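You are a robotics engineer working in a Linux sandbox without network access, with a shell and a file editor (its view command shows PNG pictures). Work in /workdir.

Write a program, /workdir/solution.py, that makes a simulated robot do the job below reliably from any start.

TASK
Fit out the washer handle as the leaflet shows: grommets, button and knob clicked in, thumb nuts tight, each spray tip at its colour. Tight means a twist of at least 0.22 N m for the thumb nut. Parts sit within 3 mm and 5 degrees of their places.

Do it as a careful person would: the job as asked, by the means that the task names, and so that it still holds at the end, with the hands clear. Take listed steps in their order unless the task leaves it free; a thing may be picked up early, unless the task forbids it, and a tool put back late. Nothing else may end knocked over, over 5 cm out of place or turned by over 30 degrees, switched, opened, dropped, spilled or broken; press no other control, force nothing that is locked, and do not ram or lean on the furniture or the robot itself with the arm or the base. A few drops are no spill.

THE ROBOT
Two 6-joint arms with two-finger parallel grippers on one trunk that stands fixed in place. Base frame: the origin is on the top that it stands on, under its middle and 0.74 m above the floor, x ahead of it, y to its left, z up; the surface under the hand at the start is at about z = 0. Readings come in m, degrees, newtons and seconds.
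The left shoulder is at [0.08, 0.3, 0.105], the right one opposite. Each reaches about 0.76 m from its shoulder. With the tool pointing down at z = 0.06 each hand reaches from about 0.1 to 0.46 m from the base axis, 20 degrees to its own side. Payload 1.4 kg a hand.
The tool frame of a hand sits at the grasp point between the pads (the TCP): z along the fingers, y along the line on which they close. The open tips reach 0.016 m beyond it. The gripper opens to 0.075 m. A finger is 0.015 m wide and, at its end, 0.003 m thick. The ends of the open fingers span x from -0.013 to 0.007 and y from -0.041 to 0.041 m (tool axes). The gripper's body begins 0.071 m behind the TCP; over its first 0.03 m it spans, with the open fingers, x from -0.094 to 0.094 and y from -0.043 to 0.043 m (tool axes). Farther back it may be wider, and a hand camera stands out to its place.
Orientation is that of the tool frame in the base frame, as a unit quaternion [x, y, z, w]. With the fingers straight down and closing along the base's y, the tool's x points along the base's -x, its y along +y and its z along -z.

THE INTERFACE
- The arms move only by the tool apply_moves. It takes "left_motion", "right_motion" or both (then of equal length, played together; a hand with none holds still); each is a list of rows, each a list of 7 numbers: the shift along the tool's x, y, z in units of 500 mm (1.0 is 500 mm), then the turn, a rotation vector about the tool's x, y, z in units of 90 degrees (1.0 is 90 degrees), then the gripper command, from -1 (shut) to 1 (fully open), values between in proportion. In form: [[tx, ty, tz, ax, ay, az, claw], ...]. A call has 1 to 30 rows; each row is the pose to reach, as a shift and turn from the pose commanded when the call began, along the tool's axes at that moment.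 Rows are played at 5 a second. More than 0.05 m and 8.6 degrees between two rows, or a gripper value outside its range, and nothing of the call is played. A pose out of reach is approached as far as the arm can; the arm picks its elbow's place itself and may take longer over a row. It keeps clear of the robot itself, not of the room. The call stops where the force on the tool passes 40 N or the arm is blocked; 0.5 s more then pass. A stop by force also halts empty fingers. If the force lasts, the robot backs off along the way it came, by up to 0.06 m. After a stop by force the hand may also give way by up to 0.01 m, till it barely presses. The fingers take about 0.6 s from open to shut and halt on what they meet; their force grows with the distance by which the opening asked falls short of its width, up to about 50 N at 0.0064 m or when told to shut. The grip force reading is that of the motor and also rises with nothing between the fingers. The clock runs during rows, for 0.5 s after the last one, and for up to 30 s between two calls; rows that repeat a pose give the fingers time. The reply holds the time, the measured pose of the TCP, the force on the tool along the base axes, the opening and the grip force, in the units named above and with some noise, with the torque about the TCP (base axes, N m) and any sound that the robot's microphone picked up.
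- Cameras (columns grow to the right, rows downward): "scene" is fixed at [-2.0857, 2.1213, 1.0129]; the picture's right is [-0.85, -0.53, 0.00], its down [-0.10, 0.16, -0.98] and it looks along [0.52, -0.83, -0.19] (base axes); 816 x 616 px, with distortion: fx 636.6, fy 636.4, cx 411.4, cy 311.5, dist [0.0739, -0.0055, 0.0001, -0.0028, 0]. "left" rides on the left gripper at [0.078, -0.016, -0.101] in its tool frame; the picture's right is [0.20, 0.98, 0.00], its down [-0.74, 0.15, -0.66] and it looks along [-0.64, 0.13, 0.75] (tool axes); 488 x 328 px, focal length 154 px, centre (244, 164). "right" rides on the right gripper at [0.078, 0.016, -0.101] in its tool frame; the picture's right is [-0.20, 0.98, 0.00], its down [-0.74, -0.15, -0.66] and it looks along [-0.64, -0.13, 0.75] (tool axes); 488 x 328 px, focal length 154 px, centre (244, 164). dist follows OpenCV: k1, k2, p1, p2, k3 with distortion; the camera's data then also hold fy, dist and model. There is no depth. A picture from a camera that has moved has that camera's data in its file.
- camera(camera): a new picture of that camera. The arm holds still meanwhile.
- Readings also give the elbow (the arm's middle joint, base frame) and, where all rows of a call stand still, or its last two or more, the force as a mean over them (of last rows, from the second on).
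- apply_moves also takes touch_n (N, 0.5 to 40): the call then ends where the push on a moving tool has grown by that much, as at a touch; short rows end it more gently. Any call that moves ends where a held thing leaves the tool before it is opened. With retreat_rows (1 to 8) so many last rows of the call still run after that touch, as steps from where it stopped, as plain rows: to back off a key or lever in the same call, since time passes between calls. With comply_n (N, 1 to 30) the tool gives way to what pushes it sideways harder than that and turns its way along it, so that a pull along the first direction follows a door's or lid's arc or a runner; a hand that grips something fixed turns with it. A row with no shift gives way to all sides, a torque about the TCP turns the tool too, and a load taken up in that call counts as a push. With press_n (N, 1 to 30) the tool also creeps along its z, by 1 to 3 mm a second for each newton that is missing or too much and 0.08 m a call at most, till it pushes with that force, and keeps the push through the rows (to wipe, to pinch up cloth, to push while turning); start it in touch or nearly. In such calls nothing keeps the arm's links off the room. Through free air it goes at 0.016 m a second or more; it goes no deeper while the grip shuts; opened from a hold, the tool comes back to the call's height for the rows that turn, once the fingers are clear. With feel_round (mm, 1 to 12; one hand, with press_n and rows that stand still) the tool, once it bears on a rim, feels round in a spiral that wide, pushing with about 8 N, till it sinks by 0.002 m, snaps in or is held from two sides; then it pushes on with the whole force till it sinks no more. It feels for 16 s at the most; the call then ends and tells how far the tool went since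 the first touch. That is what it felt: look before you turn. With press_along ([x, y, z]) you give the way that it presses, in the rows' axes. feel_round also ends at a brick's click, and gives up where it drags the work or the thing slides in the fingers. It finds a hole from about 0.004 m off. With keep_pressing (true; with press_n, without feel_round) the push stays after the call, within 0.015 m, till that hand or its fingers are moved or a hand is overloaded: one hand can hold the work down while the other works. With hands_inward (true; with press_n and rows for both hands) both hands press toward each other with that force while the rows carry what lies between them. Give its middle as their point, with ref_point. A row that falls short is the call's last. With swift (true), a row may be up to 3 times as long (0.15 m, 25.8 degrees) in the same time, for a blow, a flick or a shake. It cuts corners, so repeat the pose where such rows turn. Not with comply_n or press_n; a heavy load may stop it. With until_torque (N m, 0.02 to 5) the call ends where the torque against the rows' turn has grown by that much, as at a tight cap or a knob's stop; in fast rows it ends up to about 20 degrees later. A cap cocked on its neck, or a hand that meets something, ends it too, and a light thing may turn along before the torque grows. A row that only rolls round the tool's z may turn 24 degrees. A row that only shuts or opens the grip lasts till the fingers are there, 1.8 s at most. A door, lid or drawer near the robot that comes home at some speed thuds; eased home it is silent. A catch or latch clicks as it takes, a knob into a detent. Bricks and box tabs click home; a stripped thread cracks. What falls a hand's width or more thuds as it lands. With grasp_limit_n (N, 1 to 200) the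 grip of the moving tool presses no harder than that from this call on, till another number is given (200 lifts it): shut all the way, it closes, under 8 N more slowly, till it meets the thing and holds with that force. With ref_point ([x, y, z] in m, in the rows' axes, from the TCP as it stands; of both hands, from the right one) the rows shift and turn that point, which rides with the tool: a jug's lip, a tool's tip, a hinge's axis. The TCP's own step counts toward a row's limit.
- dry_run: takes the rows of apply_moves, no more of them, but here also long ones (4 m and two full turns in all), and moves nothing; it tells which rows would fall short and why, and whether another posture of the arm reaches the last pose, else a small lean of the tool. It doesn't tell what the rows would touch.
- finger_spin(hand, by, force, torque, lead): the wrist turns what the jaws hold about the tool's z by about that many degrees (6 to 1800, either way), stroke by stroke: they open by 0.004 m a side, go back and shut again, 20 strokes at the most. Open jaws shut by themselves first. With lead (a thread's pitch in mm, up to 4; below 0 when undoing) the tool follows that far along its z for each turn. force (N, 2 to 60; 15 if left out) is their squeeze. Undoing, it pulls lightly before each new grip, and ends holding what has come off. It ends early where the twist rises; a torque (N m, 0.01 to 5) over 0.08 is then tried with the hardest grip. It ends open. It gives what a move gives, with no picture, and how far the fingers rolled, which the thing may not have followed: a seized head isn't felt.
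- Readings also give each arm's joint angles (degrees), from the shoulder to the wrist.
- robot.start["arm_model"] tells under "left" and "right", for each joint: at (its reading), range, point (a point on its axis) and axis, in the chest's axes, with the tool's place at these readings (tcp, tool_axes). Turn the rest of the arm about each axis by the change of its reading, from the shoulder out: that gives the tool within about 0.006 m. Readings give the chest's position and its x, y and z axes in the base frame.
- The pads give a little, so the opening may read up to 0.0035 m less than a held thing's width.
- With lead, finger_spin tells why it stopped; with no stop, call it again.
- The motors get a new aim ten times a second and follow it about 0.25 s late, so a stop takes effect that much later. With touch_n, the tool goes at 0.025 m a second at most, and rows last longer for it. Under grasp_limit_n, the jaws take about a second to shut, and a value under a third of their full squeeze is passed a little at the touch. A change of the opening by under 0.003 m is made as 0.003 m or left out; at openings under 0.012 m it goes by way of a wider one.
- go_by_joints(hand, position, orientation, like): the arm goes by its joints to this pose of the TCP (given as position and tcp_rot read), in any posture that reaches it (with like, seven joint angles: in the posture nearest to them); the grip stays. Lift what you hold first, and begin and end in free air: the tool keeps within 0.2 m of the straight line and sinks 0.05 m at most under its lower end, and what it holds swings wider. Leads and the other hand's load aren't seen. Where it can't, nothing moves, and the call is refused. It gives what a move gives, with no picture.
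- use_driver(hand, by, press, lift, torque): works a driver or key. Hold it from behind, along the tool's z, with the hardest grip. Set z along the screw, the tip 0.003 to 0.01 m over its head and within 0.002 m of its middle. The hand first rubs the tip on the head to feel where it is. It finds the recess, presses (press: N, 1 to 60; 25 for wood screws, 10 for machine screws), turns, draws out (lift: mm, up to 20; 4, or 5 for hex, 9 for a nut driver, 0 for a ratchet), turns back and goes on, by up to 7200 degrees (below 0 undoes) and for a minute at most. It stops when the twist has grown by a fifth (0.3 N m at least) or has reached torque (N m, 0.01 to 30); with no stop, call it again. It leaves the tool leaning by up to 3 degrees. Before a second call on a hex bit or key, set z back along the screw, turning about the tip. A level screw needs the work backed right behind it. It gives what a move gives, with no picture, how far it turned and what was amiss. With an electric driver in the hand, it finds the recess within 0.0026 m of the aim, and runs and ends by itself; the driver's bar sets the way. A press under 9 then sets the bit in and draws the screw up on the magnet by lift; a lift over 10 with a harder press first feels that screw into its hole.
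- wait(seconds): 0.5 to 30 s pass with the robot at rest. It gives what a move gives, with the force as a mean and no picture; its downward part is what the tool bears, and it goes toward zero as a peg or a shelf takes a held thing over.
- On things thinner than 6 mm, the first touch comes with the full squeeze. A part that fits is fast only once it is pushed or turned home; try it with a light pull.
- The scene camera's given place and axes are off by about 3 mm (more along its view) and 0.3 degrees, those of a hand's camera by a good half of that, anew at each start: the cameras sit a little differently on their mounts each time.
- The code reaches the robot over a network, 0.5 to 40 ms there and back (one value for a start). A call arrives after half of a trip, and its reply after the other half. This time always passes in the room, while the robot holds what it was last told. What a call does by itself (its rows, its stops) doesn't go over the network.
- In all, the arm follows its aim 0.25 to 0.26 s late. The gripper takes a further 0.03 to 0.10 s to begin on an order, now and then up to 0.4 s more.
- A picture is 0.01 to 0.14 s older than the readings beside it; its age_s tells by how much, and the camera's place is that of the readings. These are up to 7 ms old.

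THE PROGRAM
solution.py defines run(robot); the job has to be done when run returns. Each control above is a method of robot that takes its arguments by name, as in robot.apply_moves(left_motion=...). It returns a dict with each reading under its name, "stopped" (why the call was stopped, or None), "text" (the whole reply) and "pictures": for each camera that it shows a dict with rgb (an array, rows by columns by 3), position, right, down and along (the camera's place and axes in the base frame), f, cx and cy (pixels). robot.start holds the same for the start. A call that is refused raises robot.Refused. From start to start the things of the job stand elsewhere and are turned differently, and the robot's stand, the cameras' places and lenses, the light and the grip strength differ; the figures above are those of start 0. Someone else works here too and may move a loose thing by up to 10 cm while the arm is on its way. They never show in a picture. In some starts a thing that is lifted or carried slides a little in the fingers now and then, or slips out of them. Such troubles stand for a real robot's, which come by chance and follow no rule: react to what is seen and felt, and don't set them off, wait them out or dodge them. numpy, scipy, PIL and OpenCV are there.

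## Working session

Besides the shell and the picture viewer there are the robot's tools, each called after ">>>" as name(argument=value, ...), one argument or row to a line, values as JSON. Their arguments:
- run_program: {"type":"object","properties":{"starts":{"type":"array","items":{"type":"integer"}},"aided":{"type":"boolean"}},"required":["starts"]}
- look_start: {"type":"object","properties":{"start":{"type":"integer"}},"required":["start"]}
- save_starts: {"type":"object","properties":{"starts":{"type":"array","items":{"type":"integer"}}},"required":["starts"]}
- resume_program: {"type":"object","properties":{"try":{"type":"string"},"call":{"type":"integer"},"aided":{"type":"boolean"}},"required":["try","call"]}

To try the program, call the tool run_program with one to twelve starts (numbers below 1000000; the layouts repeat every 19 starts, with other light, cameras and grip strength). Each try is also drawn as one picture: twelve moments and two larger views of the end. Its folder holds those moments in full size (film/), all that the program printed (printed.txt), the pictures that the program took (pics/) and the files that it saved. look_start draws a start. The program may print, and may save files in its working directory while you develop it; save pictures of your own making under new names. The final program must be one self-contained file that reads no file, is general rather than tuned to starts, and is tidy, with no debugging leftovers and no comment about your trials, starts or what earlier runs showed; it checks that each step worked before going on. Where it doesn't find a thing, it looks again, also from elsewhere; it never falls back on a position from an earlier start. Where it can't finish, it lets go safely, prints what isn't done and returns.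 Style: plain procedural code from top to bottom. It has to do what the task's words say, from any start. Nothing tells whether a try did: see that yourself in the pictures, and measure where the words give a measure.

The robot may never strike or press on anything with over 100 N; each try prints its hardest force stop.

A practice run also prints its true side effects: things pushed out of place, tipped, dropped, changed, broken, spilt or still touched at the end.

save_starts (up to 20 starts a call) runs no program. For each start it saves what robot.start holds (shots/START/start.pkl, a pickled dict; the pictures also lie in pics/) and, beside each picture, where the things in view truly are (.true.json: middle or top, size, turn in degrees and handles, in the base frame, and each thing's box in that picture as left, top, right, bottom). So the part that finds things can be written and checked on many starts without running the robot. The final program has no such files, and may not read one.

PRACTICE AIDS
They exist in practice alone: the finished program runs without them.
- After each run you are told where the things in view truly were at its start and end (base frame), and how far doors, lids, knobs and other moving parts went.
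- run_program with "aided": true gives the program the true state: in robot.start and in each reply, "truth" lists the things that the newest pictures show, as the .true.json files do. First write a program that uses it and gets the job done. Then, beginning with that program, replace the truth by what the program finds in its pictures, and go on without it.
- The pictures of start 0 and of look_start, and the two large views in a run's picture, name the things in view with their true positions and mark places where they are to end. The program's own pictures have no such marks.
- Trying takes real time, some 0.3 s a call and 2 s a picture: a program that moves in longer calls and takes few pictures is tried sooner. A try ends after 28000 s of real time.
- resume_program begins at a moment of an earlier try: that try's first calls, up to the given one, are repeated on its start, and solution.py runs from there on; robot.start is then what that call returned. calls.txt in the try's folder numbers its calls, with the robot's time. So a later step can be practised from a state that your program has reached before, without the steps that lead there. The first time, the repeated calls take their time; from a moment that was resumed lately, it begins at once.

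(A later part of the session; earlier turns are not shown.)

```bash
cd /workdir && cat src/p3_start.py src/p4_parts.py
```

```text
# ---------------------------------------------------------------- the hand's shape and the room round it

# A finger from its tip up: height in the tool frame, its far edge and its thickness.
FINGER = np.array([(0.016, -0.006, 0.003), (0.011, -0.011, 0.0036), (0.004, -0.017, 0.0048), (-0.004, -0.022, 0.006),
                   (-0.013, -0.028, 0.0075), (-0.026, -0.042, 0.013), (-0.04, -0.06, 0.019), (-0.05, -0.098, 0.024),
                   (-0.07, -0.098, 0.024)])
FINGER_NEAR, FINGER_END = 0.0075, 0.016
FINGER_OUTLINES = [(-1, [(0.0075, 0.0129, -0.0287), (0.0075, 0.0072, -0.0138), (0.0075, 0.0036, 0.0112)]),
                   (-1, [(0.0075, 0.0030, 0.0127), (0.0075, 0.0007, 0.0131)]),
                   (-1, [(0.0031, 0, 0.0154), (-0.0103, 0, 0.0115), (-0.0163, 0, 0.0046), (-0.0246, 0, -0.0121)]),
                   (1, [(-0.0178, 0, 0.0022), (-0.0064, 0, 0.0141), (0.0009, 0, 0.0165)]),
                   (1, [(0.0075, -0.0008, 0.0126), (0.0075, 0.0018, 0.0138)]),
                   (1, [(0.0075, 0.0033, 0.0109), (0.0075, 0.0059, -0.0112), (0.0075, 0.0101, -0.0232)])]
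# The room that the robot itself keeps free round its arms' feet, in the base frame.
ARM_FEET = [box(0.002, 0.118, y - 0.12, y + 0.12, 0, 0.057) for y in (-0.3, 0.3)]


def finger_edges(side, width):
    edges = []
    for sign, outline in FINGER_OUTLINES:
        points = ((np.array(outline) + [-0.0002, width / 2, -0.0005]) * [1, sign * side, 1])[::-side]
        edges += [segment(a, b, 0.003 if len(outline) > 2 else 0.0007) for a, b in zip(points, points[1:])]
    return with_contrast(np.vstack(edges), (-1, -1, -1))


def free_of_hand(arm, width):
    """Which pixels of the hand's camera look past the hand."""
    camera = Record(pose=camera_mount(arm), f=job.focal, centre=(np.array(job.picture_size[::-1]) - 1) / 2)
    pieces = [list(itertools.product((-0.094, 0.008), (-0.05, 0.05), (-0.066, -0.1))),
              list(itertools.product((-0.075, -0.012), (-0.034, 0.034), (-0.1, -0.13))),
              list(itertools.product((-0.098, 0.008), (-0.025, 0.025), (-0.056, -0.07)))]
    for sign, k in itertools.product((-1, 1), range(len(FINGER) - 1)):
        pieces.append([(x, sign * (width / 2 + y), z) for z, far, thick in FINGER[k:k + 2]
                       for x in (far, FINGER_NEAR) for y in (0, thick)])
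    hand = np.zeros(job.picture_size, np.uint8)
    for piece in pieces:
        cv2.fillConvexPoly(hand, cv2.convexHull(np.rint(project(camera, np.array(piece))[0]).astype(np.int32)), 1)
    hand[:1] = hand[-1:] = hand[:, :1] = hand[:, -1:] = 1
    return cv2.dilate(hand, np.ones((5, 5), np.uint8)) == 0


@functools.lru_cache(64)
def hand_balls(side, width):
    """Balls (x, y, z, radius) that cover the hand, in the tool frame."""
    balls = []
    for sign, (z, far, thick) in itertools.product((-1, 1), FINGER):
        for x in np.linspace(far, FINGER_NEAR, 2 + int((FINGER_NEAR - far) / (0.006 + thick))):
            balls += [(x, sign * (width / 2 + y), z, 0) for y in (0, thick)]
    balls += [(x, y, -0.078, 0.016) for x in (-0.08, -0.044, -0.008) for y in (-0.03, 0, 0.03)]
    balls += [(x + 0.0042 * s, (0.0206 * s - y) * side, z, 0.003) for s in (-1, 1)
              for x, y, z in ((0.0943, 0.0193, -0.0865), (0.1097, 0.0224, -0.1045))]
    balls += [(-0.044, 0, z, 0.036) for z in (-0.11, -0.14, -0.17, -0.2)]
    return np.array(balls + [(0.088, -0.018 * side, -0.11, 0.018), (0.04, -0.01 * side, -0.115, 0.01)])


def surroundings(arm, without=None):
    """The solids that an arm has to keep clear of."""
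    other = job.right if arm is job.left else job.left
    solids = [BENCH] + FIXTURE + POSTS + BACKDROP + job.unexplored
    solids += placed([drum(0.05, 0, 0.1, x=0.06, y=0.3 * arm.side), drum(0.08, 0, 0.45, x=0.06, y=0.3 * other.side),
                      drum(0.07, 0, 0.05), drum(0.04, 0, 0.9)], base_frame(arm.model))
    for part in job.parts:
        if part.pose is not None and part is not without and part is not arm.held:
            solids += placed(part.kind.solids, part.pose)
    return solids


def gap_of(balls, radii, solids, limit=0.05):
    """The least distance, up to a limit, from each row of balls to any of the solids."""
    gaps = np.full(balls.shape[:-1], limit)
    low, high = balls - (radii + limit)[..., None], balls + (radii + limit)[..., None]
    least, most = low.reshape(-1, 3).min(0, initial=9), high.reshape(-1, 3).max(0, initial=-9)
    for solid in solids:
        middle, half = (solid.low + solid.high) / 2, (solid.high - solid.low) / 2
        if solid.pose is not None:
            middle, half = apply(solid.pose, middle), np.abs(solid.pose[:3, :3]) @ half
        a, b = middle - half, middle + half
        if (a > most).any() or (b < least).any():
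            continue
        near = (low[..., 2] < b[2]) & (low[..., 1] < b[1]) & (high[..., 1] > a[1])
        near &= (low[..., 0] < b[0]) & (high[..., 0] > a[0])
        if near.any():
            gaps[near] = np.minimum(gaps[near], distance_to(solid, balls[near]) - np.broadcast_to(radii, near.shape)[near])
    return gaps.min(-1)


def spread_over(poses, points):
    return np.einsum("nij,pj->npi", poses[:, :3, :3], points[:, :3]) + poses[:, None, :3, 3]


def room(arm, poses, width, solids, load=None, limit=0.03, tips=0.0):
    """The room that the hand, its load and the arm's links have in each of the tool poses.

    The fingers' ends may come nearer to what lies under them, by the length given as tips.
    """
    hand = hand_balls(arm.side, width)
    if load is not None:
        hand = np.vstack([hand, np.c_[load, np.zeros(len(load))]])
    q = np.nan_to_num(rough_joints(arm, poses))
    outward, base = np.c_[np.cos(q[:, 0]), np.sin(q[:, 0]), 0 * q[:, 0]], base_frame(arm.model)
    shoulder = apply(base, [0.06, 0.3 * arm.side, 0.105] + 0.02 * outward)
    elbow = shoulder + UPPER_ARM * (np.sin(q[:, 1:2]) * outward @ base[:3, :3].T + np.cos(q[:, 1:2]) * UP)
    balls, upper = spread_over(poses, hand), unit(elbow - shoulder)[:, None]
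    forearm = elbow[:, None] + np.linspace(0, 0.9, 7)[:, None] * (balls[:, len(hand_balls(1, 0)) - 3] - elbow)[:, None]
    along = np.clip(np.sum((balls - shoulder[:, None]) * upper, -1), 0, UPPER_ARM)
    own = (norm(balls - shoulder[:, None] - along[..., None] * upper) - hand[:, 3]).min(1) - 0.05
    own = np.minimum(own, gap_of(balls, hand[:, 3], placed(ARM_FEET, base), 0.001))
    balls[..., 2] += tips * np.clip((hand[:, 2] + 0.03) / 0.03, 0, 1) * (np.arange(len(hand)) < len(hand_balls(1, 0)))
    gaps = gap_of(np.hstack([balls, forearm]), np.r_[hand[:, 3], [0.035] * 7], solids, limit)
    return np.minimum(gaps, np.where(own > 0, limit, own))


def load_of(arm):
    return None if arm.held is None else apply(arm.grip, arm.held.kind.skin)


# ---------------------------------------------------------------- going from place to place


def raised(q, rise, draw=0.0):
    """Joint angles with the wrist higher and drawn in, the tool leaning only where it has to."""
    x, _, z = rot_y(q[1]) @ [0, 0, UPPER_ARM] + rot_y(q[1] + q[2]) @ FOREARM + [-draw, 0, rise]
    a, b = UPPER_ARM, norm(FOREARM)
    x = min(x, np.sqrt(max(max(a + b - 0.012, np.hypot(x + draw, z - rise)) ** 2 - z * z, 0.01)))
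    d = min(np.hypot(x, z), a + b - 1e-4)
    q1 = np.arctan2(x, z) - np.arccos((a * a + d * d - b * b) / (2 * a * d))
    q2 = np.pi - np.arccos((a * a + b * b - d * d) / (2 * a * b)) - np.arctan2(FOREARM[0], FOREARM[2])
    return np.clip([q[0], q1, q2, q[1] + q[2] + q[3] - q1 - q2, q[4], q[5]], JOINT_LOW, JOINT_HIGH)


def poses_of(arm, path):
    return np.array([arm.fix @ true_chain(arm, q, 0.0)[2] for q in path])


def joint_line(arm, a, b):
    step = step_between(*poses_of(arm, [a, b]))
    count = int(max(norm(step[:3]) / 0.04, np.abs(b - a).max() / (7 * DEG), norm(step[3:]) / (7 * DEG))) + 1
    return [a + (b - a) * (k + 1) / count for k in range(count)]


def lifting(q, rise):
    return [raised(q, h) for h in (0.008, 0.018, 0.032, 0.055, 0.085, 0.12) if h < rise - 0.005] + [raised(q, rise)]


def travel(arm, goal, width=None, margin=0.02):
    """Go to a pose over whatever stands in the way: straight up, across and straight down."""
    end = joints_for(arm, goal)
    if joint_room(end) < -2 * DEG:
        return False
    if arm.calls > 50:
        anchor(arm)
    end, solids, best = np.clip(end, JOINT_LOW, JOINT_HIGH), surroundings(arm), (-1.0, None)
    heights = [tool_pose(arm)[2, 3], goal[2, 3]]
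    widest = arm.width if width is None else max(width, arm.width)
    for draw, height in itertools.product((0, 0.08), (0.0, 0.07, 0.09, 0.11, 0.13, 0.15, 0.18, 0.22)):
        up = [arm.q] + lifting(arm.q, max(height - heights[0], 0))
        down = lifting(end, max(height - heights[1], 0))[::-1] + [end]
        middle = raised((up[-1] + down[0]) / 2, 0, draw)
        across = [up[-1]] + joint_line(arm, up[-1], middle) + joint_line(arm, middle, down[0])
        gap = room(arm, poses_of(arm, across), widest, solids, load_of(arm)).min()
        if gap > best[0] + 0.002:
            best = gap, up[1:], across[1:] + down[1:]
        if gap >= margin:
            break
    if best[0] < min(0.004, room(arm, poses_of(arm, [arm.q, end]), widest, solids).min() - 0.002):
        return False
    aims, count = with_friction(arm, best[1] + best[2]), len(best[1])
    if width is not None and count > 1:
        return play(arm, aims[:count]) and play(arm, aims[count:] + aims[-1:], width)
    return play(arm, aims + aims[-1:], width)


def park(arm):
    """Draw an arm back over its own side, where it is in nobody's way."""
    if not arm.parked:
        arm.parked = travel(arm, base_frame(arm.model) @ frame([0.24, 0.5 * arm.side, 0.17],
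                                                               tool_axes(25 * DEG * arm.side, 12 * DEG)))


def use(arm):
    """Make way for an arm. Gives whether the other one is out of its way."""
    other = job.right if arm is job.left else job.left
    park(other)
    arm.parked = False
    return other.parked


# ---------------------------------------------------------------- choosing where to look from


def view_poses(arm, targets, count, ranges):
    """Random reachable tool poses from which the camera has one of the targets in sight."""
    random, base = job.random, base_frame(arm.model)
    aims = targets[random.integers(len(targets), size=count)]
    bearing = aims - apply(base, [0.06, 0.3 * arm.side, 0])
    bearing = np.arctan2(bearing[:, 1], bearing[:, 0])
    angles = np.c_[bearing, random.uniform([-25, -20, -110], [25, 40, 110], (count, 3)) * DEG]
    axes = (Rotation.from_euler("ZY", angles[:, [0, 2]] * [1, -1]) * Rotation.from_euler("XZ", angles[:, [1, 3]] * [0.6, 1]))
    poses = np.tile(np.eye(4), (count, 1, 1))
    poses[:, :3, :3] = axes.as_matrix() @ FINGERS_DOWN
    rays = unit(np.c_[random.uniform([-0.9, -0.8], [0.9, -0.1], (count, 2)), np.ones(count)])
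    sights = apply(arm.mount, rays * random.uniform(*ranges, (count, 1)))
    poses[:, :3, 3] = aims - np.einsum("nij,nj->ni", poses[:, :3, :3], sights)
    return poses[joint_room(rough_joints(arm, poses)) > 4 * DEG]


def sharpness(cameras, free, targets):
    """Pixels per millimetre with which each camera sees each target; zero where it doesn't."""
    local = np.einsum("nji,ntj->nti", cameras[:, :3, :3], targets - cameras[:, None, :3, 3])
    depth = np.maximum(local[..., 2], 1e-3)
    pixels = local[..., :2] / depth[..., None] * job.focal + np.array(job.picture_size[::-1]) / 2
    roomy = Record(free=cv2.erode(free.astype(np.uint8), np.ones((25, 25), np.uint8)) > 0)
    return in_sight(roomy, pixels, depth) * job.focal / 1000 / np.sqrt(depth * norm(local))


def best_view(arms, targets, merit, ranges=(0.15, 0.3), count=1200):
    """The arm and the tool pose whose view of the targets has the most merit."""
    best = (0.0, None, None)
    for arm in arms:
        poses = view_poses(arm, targets, count, ranges)
        cameras = poses @ arm.mount
        quality = sharpness(cameras, free_of_hand(arm, arm.width), targets)
        solids, order = surroundings(arm), np.argsort(-merit(arm, poses, quality))
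        for k in range(0, len(order), 40):
            batch = order[k:k + 40]
            clear = batch[room(arm, poses[batch], OPEN_WIDTH, solids, load_of(arm)) > 0.022][:8]
            for n in clear:
                quality[n, hidden(targets, cameras[n, :3, 3], FIXTURE)] = 0
            if len(clear):
                values = merit(arm, poses[clear], quality[clear]) * (1.0 if not arm.parked else 0.85)
                if values.max() > best[0]:
                    best = values.max(), arm, poses[clear[values.argmax()]]
                break
    return best


def look_from(arm, pose):
    return look(arm) if pose is not None and use(arm) and travel(arm, pose) else None


# ---------------------------------------------------------------- getting ready


def go_unsighted(arm, position, axes):
    """Move high over the bench by the readings alone."""
    q = solve_joints(arm.side, frame(position, axes))
    if joint_room(q) > 0:
        play(arm, [raised(arm.q, max(0.15 - chain(arm.side, arm.q)[2][2, 3], 0)), q, q], 0.0)


def find_bearings(arm):
    """Find the panel with this arm's camera and calibrate the arm on it. Gives the views."""
    labels = np.array([[LABEL_X, y, PANEL_Z] for _, y in TIP_HOLES] + [[-0.09, y, PANEL_Z] for y in (-0.15, 0, 0.15)])
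    other = job.right if arm is job.left else job.left
    for attempt in range(6):
        if other.sightings:
            arm.mean[:5] = arm.model[:5] = other.model[:5]
            _, _, pose = best_view([arm], labels, lambda a, poses, seen: np.minimum(seen, 0.7).sum(1), (0.22, 0.35))
            if pose is None or not use(arm) or not travel(arm, pose, 0.0):
                continue
        else:
            x, y, heading = [(0.28, 0.15, -15), (0.24, 0.25, -10), (0.24, 0.05, -25)][attempt % 3]
            go_unsighted(arm, [x - 0.04 * (attempt // 3), y * arm.side, 0.15], tool_axes(heading * DEG * arm.side, 3 * DEG))
        views = [find_panel(arm)]
        if views[0]:
            break
    else:
        return []
    set_grip(arm, OPEN_WIDTH)

    def novelty(arm, poses, seen):
        apart = norm(rough_joints(arm, poses)[:, None] - np.array([sighting[0] for sighting in arm.sightings])).min(1)
        return np.minimum(seen, 0.9).sum(1) * np.minimum(apart / (0.5 + 0.25 * len(arm.sightings)), 1)

    for _ in range(4):
        _, _, pose = best_view([arm], labels, novelty)
        view = look_from(arm, pose)
        if view:
            sight_fingers(view)
            views.append(view)
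    recalibrate(arm, views)
    return views


def begin(robot):
    """Clear the view and calibrate both arms. Gives their views, or none if the handle was not found."""
    picture = robot.start["pictures"]["left"]
    job.robot, job.random, job.focal = robot, np.random.default_rng(0), picture["f"]
    job.picture_size, job.parts = picture["rgb"].shape[:2], make_parts()
    job.heard, job.unexplored = [], [box(-0.3, 0.3, -0.6, 0.6, 0, 0.095)]
    job.left, job.right = job.arms = make_arm("left", 1), make_arm("right", -1)
    take_readings(robot.start)
    for arm in job.arms:
        arm.aim = arm.q
        go_unsighted(arm, [0.24, 0.5 * arm.side, 0.17], tool_axes(25 * DEG * arm.side, 12 * DEG))
    job.right.parked = True
    left = find_bearings(job.left)
    right = find_bearings(job.right) if left else []
    return left + right if right else []


def survey(spots, need=1.3):
    """Look until every spot has been seen well enough. Gives the views."""
    lack, views = np.full(len(spots), need), []
    for _ in range(14):
        wanted = lack > 0.25
        if not wanted.any():
            break
        gain, arm, pose = best_view(job.arms, spots[wanted], lambda arm, poses, seen: np.minimum(
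            np.minimum(seen, 0.8) * (seen > 0.42), lack[wanted]).sum(1), (0.2, 0.32))
        if gain < 0.012 * len(spots):
            break
        view = look_from(arm, pose)
        if view:
            if arm.width > 0.07 and len(arm.finger_sightings) < 8:
                sight_fingers(view)
            seen = sharpness(view.pose[None], view.free, spots)[0] * ~hidden(spots, view.pose[:3, 3], FIXTURE)
            lack -= np.minimum(seen, 0.8) * (seen > 0.42)
            views.append(view)
    return views


def spots_in(xs, ys):
    """A grid of places just over the bench, the board and the panel."""
    spots = np.array([(x, y, 0.0) for x in np.arange(*xs, 0.03) for y in np.arange(*ys, 0.03)])
    spots[:, 2] = floor_under(spots) + 0.01
    return spots[gap_of(spots[:, None], np.zeros(1), BACKDROP) > 0]


def floor_under(points):
    """The height of the bench or the fixture under each point."""
    height = np.zeros(points.shape[:-1])
    for solid in FIXTURE:
        over = np.all((points[..., :2] > solid.low[:2]) & (points[..., :2] < solid.high[:2]), -1)
        height = np.where(over, np.maximum(height, solid.high[2]), height)
    return height
# ---------------------------------------------------------------- the parts' shapes

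PAINTS = TIP_COLOURS + ["orange", "lime", "black", "grey", "brass", "steel", "hole", "other"]
RED, YELLOW, GREEN, WHITE, BLUE, ORANGE, LIME, BLACK, GREY, BRASS, STEEL, HOLE, OTHER = range(len(PAINTS))


def faced(edges, left, right, paints, sharp):
    """Edges with the normals and paints of the faces to their left and right, and whether they show as creases."""
    columns = [np.broadcast_to(column, (len(edges), np.shape(column)[-1])) for column in (left, right, paints, [sharp])]
    return np.hstack([edges] + columns)


def lathe(profile, lobes=0.0, sides=36):
    """The edges of a turned body. The profile runs from bottom to top as (radius, height, paint above) in mm."""
    angles = np.arange(sides) * 2 * np.pi / sides
    rings = []
    for radius, height, _ in profile:
        radius = radius - lobes * (radius > 12) * (1 - np.cos(6 * angles)) / 2
        rings.append(np.c_[radius * np.cos(angles), radius * np.sin(angles), height + 0 * angles] / 1000)
    normals = [unit(cross(np.roll(a + b, -1, 0) - a - b, np.roll(b - a, -1, 0) + b - a) * 1e6)
               for a, b in zip(rings, rings[1:])]
    edges = []
    for k, (a, b) in enumerate(zip(rings, rings[1:])):
        paint = profile[k][2]
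        for share in segment([0, 0, 0], [1, 0, 0], 0.0022 / norm(b - a)[0])[:, 0]:
            if abs(b - a)[0, 2] > 0.0012:
                edges.append(faced(np.c_[a + share * (b - a), unit(b - a)], np.roll(normals[k], 1, 0), normals[k],
                                   [paint, paint], 0))
        if k:
            chord = np.roll(a, -1, 0) - a
            ring = faced(np.c_[a + chord / 2, unit(chord)], normals[k], normals[k - 1], [paint, profile[k - 1][2]],
                         paint != profile[k - 1][2])
            edges.append(ring[::max(1, int(0.0022 / norm(chord).mean()))])
    return np.vstack(edges)


def block_edges(blocks):
    """The edges of a body made of boxes, without those where two boxes join flush."""
    edges = []
    for n, block in enumerate(blocks):
        for k, i, j in itertools.product(range(3), (-1, 1), (-1, 1)):
            along, left, right = np.eye(3)[k], i * np.eye(3)[(k + 1) % 3], j * np.eye(3)[(k + 2) % 3]
            along, half = along * i * j, (block.high - block.low) / 2
            middle = block.low + half + (left + right) * half
            row = segment(middle - along * (half - 0.001), middle + along * (half - 0.001), 0.0035)
            outside = [row[:, :3] + 0.0005 * (a - b) for a, b in ((left, right), (right, left))]
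            free = np.all([distance_to(other, points) > 0 for other in blocks for points in outside], 0)
            edges.append(faced(row[free], left, right, [block.paint] * 2, n < 2))
    return np.vstack(edges)


def make_kind(name, solids, edges, skin, turns):
    """A kind of part. Turns tells how often it repeats round its axis; zero for a round one."""
    volumes = [np.prod(solid.high - solid.low) for solid in solids]
    centre = np.average([(solid.low + solid.high) / 2 for solid in solids], 0, volumes)
    faces, rests = ConvexHull(skin).equations, [UP]
    for face in faces:
        foot = centre - (face[:3] @ centre + face[3]) * face[:3]
        up = -face[:3] if turns == 1 else np.array([norm(face[:2]), 0, -face[2]])
        if (faces[:, :3] @ foot + faces[:, 3]).max() < 1e-6 and max(rest @ up for rest in rests) < np.cos(9 * DEG):
            rests.append(up)
    low, high = skin.min(0), skin.max(0)
    middle = (low + high) / 2 * ([1, 1, 1] if turns == 1 else UP)
    return Record(name=name, solids=solids, edges=edges, skin=skin, turns=turns, rests=rests, centre=centre,
                  middle=middle, height=high[2], radius=norm(skin - middle).max(), paint=solids[np.argmax(volumes)].paint)


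def turned_kind(name, profile, lobes=0.0):
    steps = [(a, b) for a, b in zip(profile, profile[1:]) if b[1] - a[1] > 0.9]
    solids = [drum((a[0] + b[0] - lobes * (a[0] > 12)) / 2000, a[1] / 1000, b[1] / 1000, a[2]) for a, b in steps]
    skin = np.vstack([circle(0, 0, z / 1000, r / 1000, r * 5.2e-4)[:, :3] for r, z, paint in profile
                      if r > 2.9 and paint != HOLE])
    return make_kind(name, solids, lathe(profile, lobes), skin, 6 if lobes else 0)


def bracket_kind(name, paint, blocks):
    """A plate with two holes, the one for the stud at its origin, and blocks (in mm) on its far end."""
    blocks = [box(*np.array(block) / 1000, paint) for block in [(-18, 64, -16, 16, 0, 7.8)] + blocks]
    edges = [block_edges(blocks)]
    for x in (0, PIN_X - STUD_X):
        edges.append(faced(circle(x, 0, blocks[0].high[2], 0.0035, 0.0018), UP, UP, [HOLE, paint], 1))
        edges.append(faced(circle(x, 0, 0, 0.0035, 0.0018), -UP, -UP, [paint, HOLE], 1))
    corners = [corner for block in blocks for corner in itertools.product(*zip(block.low, block.high))]
    return make_kind(name, blocks, np.vstack(edges), np.vstack([corners, edges[0][::5, :3]]), 1)


TIPS = [turned_kind(TIP_COLOURS[paint] + " spray tip", [
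    (0, 0, BRASS), (4.6, 0, BRASS), (5.5, 1.5, BRASS), (5.5, 16, paint), (10.2, 16, paint), (10.3, 29, paint),
    (8.8, 34, paint), (2.8, 34, STEEL), (0, 34, STEEL)]) for paint in range(5)]
CLEANER = turned_kind("tip cleaner", [(0, 0, STEEL), (3, 0, STEEL), (3, 17.7, ORANGE), (7.4, 17.7, ORANGE),
                                      (7.4, 38, ORANGE), (5, 42, ORANGE), (0, 42, ORANGE)])
GROMMET = turned_kind("grommet", [(0, 0, HOLE), (6, 0, BLACK), (9.3, 0, BLACK), (9.4, 7.8, BLACK), (13.5, 7.8, BLACK),
                                  (13.5, 15, BLACK), (6, 15, HOLE), (0, 15, HOLE)])
NUT = turned_kind("thumb nut", [(0, 0, HOLE), (3, 0, BLACK), (9.9, 0, BLACK), (9.9, 6, BLACK), (15.8, 6, BLACK),
                                (17, 7.5, BLACK), (17, 15.4, BLACK), (14.3, 18, BLACK), (0, 18, BLACK)], 2.7)
BUTTON = turned_kind("stop button", [(0, 0, BLACK), (9.8, 0, BLACK), (9.8, 10, BLACK), (13.4, 10, BLACK), (13.4, 18, BLACK),
                                     (10.8, 18, RED), (10.8, 21.5, RED), (5, 23.3, RED), (0, 23.3, RED)])
KNOB = turned_kind("soap knob", [(0, 0, HOLE), (3.3, 0, BLUE), (15, 0, BLUE), (14.9, 16, BLUE), (12.9, 18, BLUE),
                                 (0, 18, BLUE)])
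HOOK = bracket_kind("hose hook", LIME, [(54.3, 64, -15.8, 15.8, 7.8, 55), (64, 84, -15.8, 15.8, 48, 55)])
HOLDER = bracket_kind("gun holder", GREY, [(52.2, 64, -21.5, 21.5, 7.8, 19), (53, 63, -21.3, -13.5, 19, 51.3),
                                           (53, 63, 13.5, 21.3, 19, 51.3)])


def outline(view, kind, pose, covers=()):
    """A part's edges as a camera would see them, with the paints to their left and right."""
    eye = apply(inverse(pose), view.pose[:3, 3])
    rays = unit(eye - kind.edges[:, :3])
    facing = np.sum(kind.edges[:, 6:12].reshape(-1, 2, 3) * rays[:, None], -1)
    front = facing > 0
    keep = (front[:, 0] != front[:, 1]) | ((facing > 0.22).all(1) & (kind.edges[:, 14] > 0))
    edges, front, rays = kind.edges[keep], front[keep], rays[keep]
    beside = edges[:, :3] + unit(cross(rays, edges[:, 3:6])) * np.where(front[:, :1], -0.0007, 0.0007)
    nearest, behind = np.full(len(edges), np.inf), np.full(len(edges), OTHER)
    for solid in kind.solids:
        enter, leave = ray_spans(solid, beside, -rays, 0.0003)
        first = (leave > enter) & (enter < nearest)
        nearest, behind = np.where(first, enter, nearest), np.where(first, solid.paint, behind)
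    paints = np.where(front, edges[:, 12:14], behind[:, None]).astype(int)
    points = apply(pose, edges[:, :3])
    keep = (nearest > -0.004) & ((paints[:, 0] != paints[:, 1]) | (edges[:, 14] > 0))
    keep &= norm(cross(rays, edges[:, 3:6])) > 0.3
    keep[keep] = ~hidden(points[keep], view.pose[:3, 3], covers, 0.0006)
    return edges[keep, :6], paints[keep]
```

```bash
cd /workdir && cat src/p5_find.py src/p6_plan.py
```

```text
# ---------------------------------------------------------------- telling paints apart

# For each coloured paint: its hue and that hue's leeway in degrees, and the least saturation.
HUES = {RED: (27, 13, 0.55), YELLOW: (77, 14, 0.75), GREEN: (164, 17, 0.5), BLUE: (-106, 22, 0.35),
        ORANGE: (50, 10, 0.82), LIME: (122, 20, 0.5), BRASS: (82, 35, 0.25)}
# How much it tells against an edge that the same paint lies on its other side too.
DISTINCT = np.array([0.9, 0.9, 0.9, 0.0, 0.9, 0.7, 0.9, 0.5, 0.0, 0.5, 0.0, 0.0, 0.0], np.float32)
MAT_SPOTS = np.array([(x, y, BOARD_Z) for x in np.arange(-0.13, 0.17, 0.02) for y in np.arange(-0.42, 0.42, 0.02)
                      if abs(y) > 0.22])


def ramp(x, low, high):
    return np.clip((x - low) / (high - low), 0, 1)


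def balance_colours(views):
    """Learn each camera's white from the grey mat."""
    for arm in job.arms:
        greys = []
        for view in [view for view in views if view.arm is arm]:
            pixels, depth = project(view, MAT_SPOTS)
            seen = in_sight(view, pixels, depth) & ~hidden(MAT_SPOTS, view.pose[:3, 3], FIXTURE)
            if seen.sum() > 30:
                greys.append(np.median(sample(view.image, pixels[seen][None])[0], 0))
        arm.white = np.float32(np.median(greys, 0) if greys else [145] * 3)


def paint_maps(view):
    """One map for each paint of how like it each pixel is, stacked one under the other."""
    if view.maps is None:
        r, g, b = cv2.split(view.image / view.arm.white + np.float32(0.03))
        light = (r + g + b) / 3
        saturation, hue = cv2.cartToPolar((r - g) / light, ((r + g) / 2 - b) / light)
        maps = np.ones((len(PAINTS), *light.shape), np.float32)
        for paint, (middle, leeway, least) in HUES.items():
            maps[paint] = ramp(np.abs(wrap(hue - middle * DEG)), 1.3 * leeway * DEG, 0.7 * leeway * DEG)
            maps[paint] *= ramp(saturation, 0.7 * least, 1.15 * least) * ramp(light, 0.08, 0.16)
        maps[BLACK] = ramp(light, 0.68, 0.42) * ramp(saturation * light, 0.125, 0.065)
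        maps[HOLE] = ramp(light, 0.8, 0.35)
        maps[WHITE] = maps[GREY] = ramp(saturation, 0.22, 0.11) * ramp(light, 0.2, 0.4)
        maps[STEEL] = ramp(saturation, 0.9, 0.5)
        view.maps = (maps * 255).astype(np.uint8).reshape(-1, light.shape[1])
    return view.maps


def edge_merit(view, left, right, paints):
    """From 0 to 1, how much the pixels either side of edges (rows) look like the edges' paints."""
    maps = paint_maps(view)
    inside, outside = sample(view.image, left) / view.arm.white, sample(view.image, right) / view.arm.white
    level = (inside + outside) @ np.full(3, 1 / 6, np.float32) + 0.15
    darker = (outside - inside) @ np.full(3, 0.577, np.float32)
    contrast = np.where(paints[:, :1] == HOLE, darker, np.where(paints[:, 1:] == HOLE, -darker, norm(inside - outside)))
    merit = ramp(contrast / level, 0.04, 0.22)
    for here, there, paint, beside in ((left, right, *paints.T), (right, left, *paints.T[::-1])):
        offset = np.c_[0 * paint, paint * len(view.image)][:, None].astype(np.float32)
        merit = merit * sample(maps, here + offset) / 255
        merit = merit * (1 - (DISTINCT[paint] * (beside == OTHER))[:, None] * sample(maps, there + offset) / 255)
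    return merit


# ---------------------------------------------------------------- fitting a part's pose


def drawn(view, edges, pose):
    """The pixels, normals and depths of a part's edges."""
    pixels, depth = project(view, apply(pose, edges[:, :3]))
    along = unit(project(view, apply(pose, edges[:, :3] + 1e-4 * edges[:, 3:6]))[0] - pixels)
    return pixels, along[:, ::-1] * [1, -1], depth


def trace(view, kind, pose, covers, reach):
    """Search across a part's edges, as far as the reach in metres."""
    edges, paints = outline(view, kind, pose, covers)
    pixels, normals, depth = drawn(view, edges, pose)
    keep = in_sight(view, pixels, depth)
    if keep.sum() < 6:
        return None
    edges, paints, pixels, normals = edges[keep], paints[keep], pixels[keep], normals[keep]
    scale = view.f / np.median(depth[keep])
    reach = np.ceil(np.clip(reach * scale, 1.5, 9))
    offsets = np.arange(-reach - 1, reach + 1.01, 0.5)
    grid = pixels[:, None] + offsets[:, None] * normals[:, None]
    profile = sample(view.image, grid, cv2.INTER_CUBIC)
    slope, grid, offsets = norm(profile[:, 2:] - profile[:, :-2]), grid[:, 2:-2], offsets[2:-2]
    apart = np.clip(0.0014 * scale, 1.1, 2.0) * normals[:, None]
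    merit = edge_merit(view, grid + apart, grid - apart, paints)
    left, mid, right = slope[:, :-2], slope[:, 1:-1], slope[:, 2:]
    score = (mid >= left) & (mid >= right)
    score = score * np.sqrt(mid) * merit * np.exp(-(offsets / reach) ** 2 * 0.8)
    best = (np.arange(len(edges)), score.argmax(1))
    offset = offsets[best[1]] + 0.25 * (left - right)[best] / np.minimum((left - 2 * mid + right)[best], -1e-6)
    return Record(points=edges[:, :3], pixels=pixels + normals * offset[:, None], normals=normals, reach=reach,
                  scale=scale, merit=merit[best] * (score[best] > 0), paints=paints,
                  worth=np.where(paints[:, 0] == paints[:, 1], 0.4, 1.0) * np.where((paints == HOLE).any(1), 1.5, 1.0))


def fit_part(views, kind, pose, spread, covers=FIXTURE, reaches=(0.004, 0.0025, 0.0015, 0.001)):
    """Fit a pose, known within the spread, to pictures. Gives it with its share of matching edges.

    Each picture may be a little out of place, most of all along its line of sight.
    """
    middle, count, doubts = frame(kind.middle), 6 + 3 * len(views), [np.diag(np.square(spread))]
    start = pose = pose @ middle
    for view in views:
        sight = (pose[:3, 3] - view.pose[:3, 3]) * 0.0004 / kind.radius
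        loose = 1e-5 if len(views) == 1 else 0.0006 if view.fitted else 0.0015
        doubts.append(np.outer(sight, sight) + np.eye(3) * loose ** 2)
    prior, slips = np.linalg.inv(block_diag(*doubts)), np.zeros((len(views), 3))
    for reach in reaches:
        traces = [trace(view, kind, shifted(pose, slip) @ inverse(middle), covers, reach) for view, slip in zip(views, slips)]
        for _ in range(2):
            H, g, hits, total = prior.copy(), prior @ np.r_[step_between(pose, start), -slips.ravel()], 0.0, 0.0
            for k, (view, found) in enumerate(zip(views, traces)):
                if found:
                    points = apply(pose, found.points - kind.middle)
                    miss, gradient = edge_misses(view, points + slips[k], found.pixels, found.normals)
                    J = np.zeros((len(miss), count))
                    J[:, :3] = J[:, 6 + 3 * k:9 + 3 * k] = gradient
                    J[:, 3:6] = cross(points - pose[:3, 3], gradient)
                    weights = found.merit * found.worth / (1 + (miss / (0.33 * found.reach)) ** 2) / (0.4 * found.reach) ** 2
                    H, g = H + J.T @ (J * weights[:, None]), g + J.T @ (weights * miss)
                    close = np.exp(-(miss / (0.45 + 0.0005 * found.scale)) ** 2)
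                    hits += np.sum(found.worth * ramp(found.merit, 0, 0.5) * close) * found.scale / 1000
                    total += found.worth.sum() * found.scale / 1000
            step = np.linalg.solve(H, g)
            pose, slips = nudged(pose, step[:6]), slips + step[6:].reshape(-1, 3)
    return Record(kind=kind, pose=pose @ inverse(middle), share=hits / (total + 3), rank=hits / (total + 3), seen=total)


# ---------------------------------------------------------------- searching for parts

STANDING = np.r_[0.005, 0.005, 0.0008, 0.7 * DEG, 0.7 * DEG, 20 * DEG]
LYING = np.r_[0.005, 0.005, 0.003, 15 * DEG, 15 * DEG, 20 * DEG]


def middle_of(part):
    return apply(part.pose, part.kind.middle)


def tilt_of(pose):
    return np.arccos(np.clip(pose[2, 2], -1, 1))


def drop_height(points):
    """How far sets of points have to rise, or to sink, to rest on the bench or the fixture."""
    return (floor_under(points) - points[..., 2]).max(-1)


def postures(kind, upright):
    """Turns of a part in which it may lie about."""
    leaning = [] if kind.turns == 1 else [np.array([np.sin(a), 0, np.cos(a)]) for a in np.array([25, 48, 135]) * DEG]
    for up in [UP] if upright else kind.rests[1:] + leaning:
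        count = 24 if kind.turns == 1 else 12 if abs(up[2]) < 0.99 else 36 // kind.turns // 3 * 6 if kind.turns else 1
        for k in range(count if kind.turns != 6 or abs(up[2]) < 0.99 else 2):
            yield rot_z(2 * np.pi * k / count) @ aligning(up, UP)


def scan(views, kind, place, span, upright):
    """Try a part's outline in many poses round a place. Gives the best for each turn of it, best first."""
    pitch = 0.004 if kind.turns == 1 else 0.0025
    steps = np.arange(-np.ceil(span / pitch), np.ceil(span / pitch) + 1) * pitch
    shifts = np.array([(x, y, 0) for x in steps for y in steps if np.hypot(x, y) <= span + pitch / 2])
    rack = norm(place[:2] - np.array(RACK_HOLES)).min() < span + 0.005 and kind in TIPS and upright
    results = []
    for axes in postures(kind, upright):
        pose = frame([*place[:2], 0], axes) @ frame(-kind.middle)
        if kind.turns == 1:
            shifts[:, 2] = floor_under(place + shifts) - apply(pose, kind.skin)[:, 2].min()
        else:
            shifts[:, 2] = drop_height(apply(pose, kind.skin[::2]) + shifts[:, None] * [1, 1, 0])
        if rack:
            shifts[norm((place + shifts)[:, None, :2] - np.array(RACK_HOLES)).min(1) < 0.004, 2] -= 0.016
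        typical, sums, counts = np.median(shifts[:, 2]) * UP, np.zeros(len(shifts)), np.full(len(shifts), 6.0)
        for view in views:
            edges, paints = outline(view, kind, shifted(pose, typical))
            edges, paints = edges[::1 + len(edges) // 60], paints[::1 + len(edges) // 60]
            normals = drawn(view, edges, shifted(pose, typical))[1]
            pixels, depth = project(view, apply(pose, edges[:, :3])[:, None] + shifts)
            seen = in_sight(view, pixels, depth)
            apart = normals[:, None] * np.maximum(0.7 * pitch * view.f / np.maximum(depth[..., None], 0.03), 1.2)
            sums += np.sum(edge_merit(view, pixels + apart, pixels - apart, paints) * seen, 0)
            counts += seen.sum(0)
        best = np.argmax(sums / counts)
        results.append((sums[best] / counts[best], shifted(pose, shifts[best])))
    return sorted(results, key=lambda result: -result[0])


def views_of(place, radius, views, count=3):
    """The pictures that show a place best, and from different sides."""
    points, ranked = place + radius * np.vstack([np.eye(3), -np.eye(3)[:2], [0, 0, 0]]) * [1, 1, 0.5], []
    for view in views:
        pixels, depth = project(view, points)
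        seen = (in_sight(view, pixels, depth) & ~hidden(points, view.pose[:3, 3], FIXTURE)).mean()
        if seen > 0.45:
            ranked.append([seen ** 2 / np.sqrt(depth[-1] * norm(place - view.pose[:3, 3])), view])
    chosen = []
    while ranked and len(chosen) < count:
        chosen.append(ranked.pop(int(np.argmax([value for value, _ in ranked])))[1])
        for entry in ranked:
            entry[0] *= min(1, 0.5 + norm(unit(entry[1].pose[:3, 3] - place) - unit(chosen[-1].pose[:3, 3] - place)))
    return chosen


def identify(views, kinds, place, span, covers, enough=0.72):
    """The kind and pose that explain best what lies near a place."""
    fits = []
    for upright, kind in itertools.product((True, False), kinds):
        near = views_of(place, kind.radius, views)
        if not near or not upright and any(fit.share > enough for fit in fits):
            continue
        guesses = scan(near, kind, place, span + 0.015 * (kind.turns == 1), upright)[:2 if upright else 5]
        for pose in [pose for rough, pose in guesses if rough > 0.13]:
            flat = abs(pose[2, 2]) > 0.999
            fits.append(fit_part(near, kind, pose, STANDING if flat else LYING, covers))
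            fits[-1].rank += 0.05 * flat + 0.02 * upright
            if flat and 0.2 < fits[-1].share < 0.85:
                fits.append(fit_part(near, kind, fits[-1].pose, LYING * [1, 1, 2, 1, 1, 1], covers,
                                     (0.006, 0.005, 0.004, 0.0025, 0.0015, 0.001)))
    best = max(fits, key=lambda fit: fit.rank, default=None)
    if best and best.kind is KNOB:
        best.pose = knob_way_up(views_of(place, KNOB.radius, views), best.pose, covers)
    return best


def knob_way_up(views, pose, covers):
    """Only its hole tells the knob's ends apart."""
    poses, holes = [pose, pose @ frame(2 * KNOB.middle, rot_x(np.pi))], [[], []]
    for view, k in itertools.product(views, (0, 1)):
        found = trace(view, KNOB, poses[k], covers, 0.0015)
        holes[k] += list(found.merit[(found.paints == HOLE).any(1)]) if found else []
    seen = [np.sum(np.array(merits) - 0.45) for merits in holes]
    return poses[int(seen[1] > seen[0])]


def oddness(view):
    """Where grey and white pixels differ from their like nearby, as they don't on the bare mat."""
    grey = cv2.erode(np.split(paint_maps(view), len(PAINTS))[GREY], np.ones((3, 3), np.uint8)).astype(np.float32) / 255
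    light = np.log(cv2.GaussianBlur((view.image / view.arm.white).mean(2), (0, 0), 0.7) + 0.1)
    weight, first, second = [cv2.GaussianBlur(grey * light ** k, (0, 0), 3) for k in range(3)]
    return ramp(np.sqrt(np.maximum(second * weight - first ** 2, 0)) / (weight + 0.15), 0.02, 0.08)


def darkness(view):
    """Where a picture is darker than round about, as black parts are on the dark panel."""
    light = view.image.mean(2).astype(np.uint8)
    return ramp(cv2.GaussianBlur(light, (0, 0), 1.5) / (cv2.medianBlur(light, 61) + np.float32(1)), 0.92, 0.72)


def places_of(paint, views, spots, known):
    """Where the pictures agree that something of a paint lies, likeliest first."""
    votes, weights = np.zeros(len(spots)), np.full(len(spots), 0.25)
    for view in views:
        eye, (pixels, depth) = view.pose[:3, 3], project(view, spots)
        seen = np.flatnonzero(in_sight(view, pixels, depth) & (norm(spots - eye) < 0.45))
        seen = seen[~hidden(spots[seen], eye, FIXTURE + known, -0.001)]
        if len(seen):
            like = cv2.GaussianBlur(np.split(paint_maps(view), len(PAINTS))[paint], (0, 0), 2.0)
            like = sample(like, pixels[seen][:, None])[:, 0] / 255
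            if paint in (WHITE, GREY):
                behind = eye + (spots[seen] - eye) * ((eye[2] - BOARD_Z) / (eye[2] - spots[seen, 2]))[:, None]
                on_mat = distance_to(BOARD, behind) < 0.004
                like = np.where(on_mat, sample(oddness(view), pixels[seen][:, None])[:, 0], like)
            if paint == BLACK:
                behind = eye + (spots[seen] - eye) * ((eye[2] - PANEL_Z) / (eye[2] - spots[seen, 2]))[:, None]
                like *= np.where(distance_to(PANEL, behind) < 0.002, sample(darkness(view), pixels[seen][:, None])[:, 0], 1)
            weight = np.minimum(0.2 / norm(spots[seen] - eye), 1.5) ** 2
            votes[seen] += weight * like
            weights[seen] += weight
    votes, places = votes / weights, []
    while votes.max() > 0.3 and len(places) < 24:
        near = norm(spots[:, :2] - spots[votes.argmax(), :2]) < 0.014
        places.append(np.average(spots[near], 0, votes[near] ** 4))
        votes[norm(spots[:, :2] - places[-1][:2]) < 0.02] = 0
    return places


def solids_of(parts):
    return [solid for part in parts for solid in placed(part.kind.solids, part.pose)]


def others_of(part):
    return solids_of([other for other in job.parts if other.pose is not None and other is not part])


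def overlaps(fit, others):
    return gap_of(apply(fit.pose, fit.kind.centre)[None], np.zeros(1), solids_of(others)) < 0.003 or any(
        norm(middle_of(fit) - middle_of(other)) < 0.012 for other in others)


def find_parts(views, regions):
    """Search pictures for the missing parts within some regions."""
    spots = np.array([(x, y, z) for region in regions for x in np.arange(*region[:2], 0.006)
                      for y in np.arange(*region[2:], 0.006) for z in (0.009, 0.024)])
    spots[:, 2] += floor_under(spots)
    spots = spots[gap_of(spots[:, None], np.zeros(1), BACKDROP) > 0]
    wanted = [part for part in job.parts if part is not job.left.held and part is not job.right.held]
    for paint in (LIME, RED, BLUE, YELLOW, GREEN, ORANGE, BLACK, GREY, WHITE):
        kinds = [part.kind for part in wanted if part.pose is None
                 and (part.kind.paint == paint or part.kind is BUTTON and paint == RED)]
        known = [part for part in job.parts if part.pose is not None]
        covers, fits = solids_of(known), []
        for place in places_of(paint, views, spots, covers) if kinds else []:
            sure = [fit for fit in fits if fit.share > 0.66]
            if len(sure) >= len(kinds):
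                break
            if gap_of(place[None], np.zeros(1), solids_of(sure)) > 0.01:
                fit = identify(views, list({kind.name: kind for kind in kinds}.values()), place, 0.009, FIXTURE + covers)
                fits += [fit] if fit and fit.share > 0.4 and not overlaps(fit, known + sure) else []
        for fit in sorted(fits, key=lambda fit: -fit.rank):
            part = next((part for part in wanted if part.kind is fit.kind and part.pose is None), None)
            if part and not overlaps(fit, known):
                part.pose, part.last = fit.pose, None
                part.sure = fit.share > 0.62 and tilt_of(fit.pose) < 3 * DEG and fit.kind is not KNOB
                known.append(part)
# ---------------------------------------------------------------- ways to hold a part

# Where each kind may be gripped, in mm: the point, the line of closing, the width, the depth on the pads and a cost.
X, Y = (1, 0, 0), (0, 1, 0)
PLATE_HOLDS = [((x, 0, 4.5), Y, 32, 3, 1.0) for x in (-10, 15)]
HOLDS = {GROMMET.name: [((0, 0, 11.5), Y, 27, 3.5, 0)], NUT.name: [((0, 0, 11.5), Y, 29.6, 5.5, 0)],
         BUTTON.name: [((0, 0, 14), Y, 27, 3.5, 0)], KNOB.name: [((0, 0, 9), Y, 30, 6, 0)],
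         CLEANER.name: [((0, 0, 29), Y, 15, 7, 0)],
         **{tip.name: [((0, 0, 24.5), Y, 20.6, 6, 0), ((0, 0, 8), Y, 11, 3.5, 1)] for tip in TIPS},
         HOOK.name: [((59, 0, 40), Y, 31.6, 12, 0), ((69, 8, 51.5), X, 30, 5, 1), ((69, -8, 51.5), X, 30, 5, 1)]
         + PLATE_HOLDS,
         HOLDER.name: [((58, 0, 36), Y, 42.6, 12, 0), ((58, 17.4, 42), X, 10, 3.5, 1), ((58, -17.4, 42), X, 10, 3.5, 1)]
         + PLATE_HOLDS}
SPARE_WIDTH = 0.011
SLIM = TIPS + [CLEANER]


def grips_of(kind):
    """All poses in the tool frame in which a part can sit between the pads, with their widths and costs."""
    if not hasattr(kind, "grips"):
        grips = []
        for point, closing, width, depth, cost in HOLDS[kind.name]:
            depths = [(depth, 0.0)] + [(2.5, 0.6)] * (3.5 < depth < 10)
            for sign, angle, (depth, extra) in itertools.product((1, -1)[:1 + (kind.turns == 1)], range(0, 360, 8), depths):
                y = sign * np.array(closing, float)
                z = turn(y * angle * DEG) @ -UP
                axes = np.c_[cross(y, z), y, z]
                tool = frame(np.array(point) / 1000 - axes @ [0.001, 0, FINGER_END - depth / 1000], axes)
                hand = hand_balls(1, width / 1000 + 0.002)
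                if gap_of(apply(tool, hand[:, :3]), hand[:, 3], kind.solids) > -0.0004:
                    grips.append((inverse(tool), width / 1000, cost + extra))
        kind.grips, kind.widths, kind.grip_costs = map(np.array, zip(*grips))
    return kind.grips


def spun(pose, count):
    """A pose turned round the part's own axis in so many even steps."""
    return np.array([pose @ frame([0, 0, 0], rot_z(2 * np.pi * k / count)) for k in range(count)])


def tool_costs(arm, tools, widths, solids, strict):
    """How awkward each tool pose is to work in; infinite where it is out of reach or lacks room."""
    costs = np.full(len(tools), np.inf)
    lean, slant = np.arccos(np.clip(-tools[:, 2, 2], -1, 1)), np.abs(tools[:, 2, 1])
    ok = np.flatnonzero((lean < 65 * DEG) & (slant < 0.45))
    q = rough_joints(arm, tools[ok])
    spare = np.minimum(joint_room(q), joint_room(rough_joints(arm, shifted_up(tools[ok], 0.035))) + 2 * DEG)
    able = spare > (5 if strict else 0.5) * DEG
    ok, q, spare = ok[able], q[able], spare[able]
    costs[ok] = ((lean[ok] / (32 * DEG)) ** 2 + (slant[ok] / 0.25) ** 2 + 4 * DEG / spare + (q[:, 4] / (45 * DEG)) ** 2
                 + (q[:, 5] / (130 * DEG)) ** 2 + ramp(q[:, 2], -25 * DEG, -65 * DEG) ** 2 * 3)
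    for failed in arm.failures:
        alike = (norm(tools[ok, :3, 3] - failed[:3, 3]) < 0.025) & (np.sum(tools[ok, :3, :3] * failed[:3, :3], (1, 2)) > 2.88)
        costs[ok] += 2 * alike
    for width in np.unique(widths[ok]):
        some = ok[widths[ok] == width]
        gaps = room(arm, tools[some], width + SPARE_WIDTH, solids, limit=0.012, tips=0.004)
        costs[some] += np.where(gaps > (0.002 if strict else -0.002), (0.004 / np.maximum(gaps, 0.0015)) ** 2, np.inf)
    return costs


def shifted_up(poses, rise):
    return poses + rise * np.outer([0, 0, 1, 0], [0, 0, 0, 1])


def reach_table(arm, part, poses, strict=True):
    """The tool poses and costs for each pose of a part (rows) and each grip on it (columns), or the grip it is held in."""
    if arm.held is part:
        grips, widths = arm.grip[None], np.array([round(arm.width, 3)])
    else:
        grips, widths = grips_of(part.kind), part.kind.widths
    tools = poses[:, None] @ np.linalg.inv(grips)[None]
    costs = tool_costs(arm, tools.reshape(-1, 4, 4), np.tile(widths, len(poses)), surroundings(arm, part), strict)
    return tools, costs.reshape(tools.shape[:2])


def pick_poses(kind, pose):
    """A part's pose in all the turns round its axis that look the same."""
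    return spun(pose, kind.turns) if kind.turns else spun(frame(pose[:3, 3], levelled(pose[:3, :3])), 24)


def levelled(axes):
    """Axes turned round their own z until their y is level."""
    return axes @ rot_z(np.arctan2(axes[2, 1], axes[2, 0]) if abs(axes[2, 2]) < 0.995 else 0)


def seat_poses(part):
    return spun(part.seat, 1 if part.kind.turns == 1 else 36)


def seat_costs(arm, part, strict=True):
    """The costs of fitting a part in each turn of its seat, where a leaning tool counts double."""
    tools, costs = reach_table(arm, part, shifted_up(seat_poses(part), 0.002), strict)
    return costs + (np.arccos(np.clip(-tools[..., 2, 2], -1, 1)) / (32 * DEG)) ** 2


def stations(part):
    """Free flat places to set a part down at: one handy for each arm and one for both."""
    spots = np.array([(x, y, 0.0) for x in np.arange(-0.2, 0.15, 0.012) for y in np.arange(-0.42, 0.43, 0.012)])
    rim = circle(0, 0, 0, part.kind.radius + 0.012, 0.008)[:, :3]
    floors = floor_under(spots[:, None] + rim)
    spots[:, 2] = floor_under(spots)
    spots = spots[(floors == spots[:, 2:]).all(1) & (spots[:, 2] < BOARD_Z + 0.001)]
    solids = [solid for solid in surroundings(job.left, part) if solid is not BENCH and solid is not BOARD]
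    gaps = gap_of((spots + 0.02 * UP)[:, None], np.zeros(1), solids, 0.12) - part.kind.radius
    far = [np.abs(norm(spots - apply(base_frame(arm.model), [0.06, 0.3 * arm.side, 0])) - 0.35) for arm in job.arms]
    crowding = np.where(gaps > 0.022, np.maximum(0.07 - gaps, 0) * 3, np.inf) + 0.03 * (spots[:, 2] < BOARD_Z)
    return [spots[k] for k in {np.argmin(way + crowding) for way in (*far, np.maximum(*far))}]


def landing(kind, tilt):
    """The tilt, in whole degrees, in which a turned part comes to rest if it is let go at another."""
    angles = np.arange(181) * DEG
    heights = -((kind.skin - kind.centre) @ [np.sin(angles), 0 * angles, np.cos(angles)]).min(0)
    tilt = int(np.clip(tilt, 0, 180))
    for _ in range(60):
        first = max(tilt - 4, 0)
        tilt = first + int(heights[first:tilt + 5].argmin())
    return tilt


def releases(kind, pose):
    """The ways up in which a part may be let go, each with the way up in which it then comes to rest."""
    if kind.turns == 1:
        return [(up, up) for up in kind.rests if up[2] == 1 or abs(up[2]) < 0.55 and tilt_of(pose) > 100 * DEG]
    pairs = {(tilt, landing(kind, tilt)) for tilt in range(0, 181, 12)
             if abs(landing(kind, tilt + 9) - landing(kind, tilt - 9)) < 25}
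    pairs |= {(rest, rest) for _, rest in pairs}
    return [[rot_y(tilt * DEG) @ UP for tilt in pair] for pair in sorted(pairs) if pair[1] > 0 or kind not in SLIM]


def standing_at(kind, spot, axes):
    pose = frame(spot, axes) @ frame(-kind.middle)
    return shifted(pose, (spot[2] - apply(pose, kind.skin)[:, 2].min()) * UP)


def stopovers(part, origin):
    """Poses in which a part may be let go on its way. Those that end in the same rest have the same state."""
    kind, options = part.kind, []
    for (n, spot), (up, rest), yaw in itertools.product(enumerate(stations(part)), releases(kind, origin), range(0, 360, 30)):
        pose, end = [standing_at(kind, spot, rot_z(yaw * DEG) @ aligning(way, UP)) for way in (up, rest)]
        options.append(Record(pose=pose, rest=end, depth=0.0, cost=(norm(up - rest) / 0.55) ** 2,
                              state=(n, *rest.round(2), yaw * (kind.turns == 1 or abs(rest[2]) < 0.99))))
    for n, hole in enumerate(RACK_HOLES if kind in SLIM else []):
        depth = kind.solids[-2 if kind in TIPS else 1].low[2]
        pose = frame([*hole, RACK_Z - depth])
        if gap_of(apply(pose, kind.middle)[None], np.zeros(1), others_of(part)) > 0.02:
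            options += [Record(pose=T, rest=T, depth=depth, cost=0.0, state=("rack", n)) for T in spun(pose, 12)]
    return options


def turns_at(kind, pose):
    """The turns of a part round its axis that a grip planned for a stopover can have."""
    return spun(pose, 1 if kind.turns == 1 else 2)


def plan_move(part, strict=True):
    """The cheapest way to bring a part to its seat. Gives the first leg: arm, grip, tool pose and where to."""
    kind = part.kind
    picks = [reach_table(arm, part, pick_poses(kind, part.pose), strict) for arm in job.arms]
    starts = np.array([costs.min(0) + kind.grip_costs + 0.2 * arm.parked for arm, (_, costs) in zip(job.arms, picks)])
    seats = np.array([seat_costs(arm, part, strict).min(0) for arm in job.arms])
    totals, chosen = starts + seats, []
    options = stopovers(part, part.pose) if totals.min() > 5.5 and np.isfinite(starts.min()) else []
    if options:
        poses = np.array([turns_at(kind, option.pose) for option in options])
        tables = np.array([reach_table(arm, part, poses.reshape(-1, 4, 4))[1].reshape(*poses.shape[:2], -1).min(1)
                           for arm in job.arms])
        costs, names = np.array([option.cost for option in options]), [option.state for option in options]
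        states, ends = np.array([names.index(name) for name in names]), seats
        for _ in range(3):
            onward = np.full(len(options), np.inf)
            np.minimum.at(onward, states, np.where(costs < 1e-6, (tables + kind.grip_costs + ends[:, None]).min((0, 2)), np.inf))
            legs = tables + (onward[states] + costs + 3)[:, None]
            ends = np.minimum(seats, legs.min(1))
        legs = legs + starts[:, None]
        if legs.min() < totals.min():
            best = np.unravel_index(legs.argmin(), legs.shape)[1]
            totals, chosen = legs[:, best], [option for option in options if option.state == options[best].state]
    if not np.isfinite(totals.min()):
        return plan_move(part, False) if strict else None
    side, grip = np.unravel_index(totals.argmin(), totals.shape)
    tools, costs = picks[side]
    return Record(arm=job.arms[side], tool=tools[costs[:, grip].argmin(), grip], grip=kind.grips[grip],
                  width=kind.widths[grip], stopovers=chosen, cost=totals.min() + 10 * (not strict))


def make_parts():
    """The parts in the leaflet's order, each with its seat."""
    seats = [(GROMMET, hole, -0.007) for hole in TIP_HOLES]
    seats += [(BUTTON, BUTTON_HOLE, -0.01), (KNOB, SPINDLE, 0.001), (HOOK, (STUD_X, STUD_Y), 0.0),
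              (HOLDER, (STUD_X, -STUD_Y), 0.0), (NUT, (STUD_X, STUD_Y), 0.0078), (NUT, (STUD_X, -STUD_Y), 0.0078)]
    seats += [(tip, hole, -0.008) for tip, hole in zip(TIPS, TIP_HOLES)] + [(CLEANER, CLEANER_HOLE, -0.0177)]
    return [Record(kind=kind, seat=frame([*place, PANEL_Z + height]), pose=None, last=None, origin=None,
                   sure=False, pushes=0, turned=0.0, fitted=False)
            for kind, place, height in seats]
```

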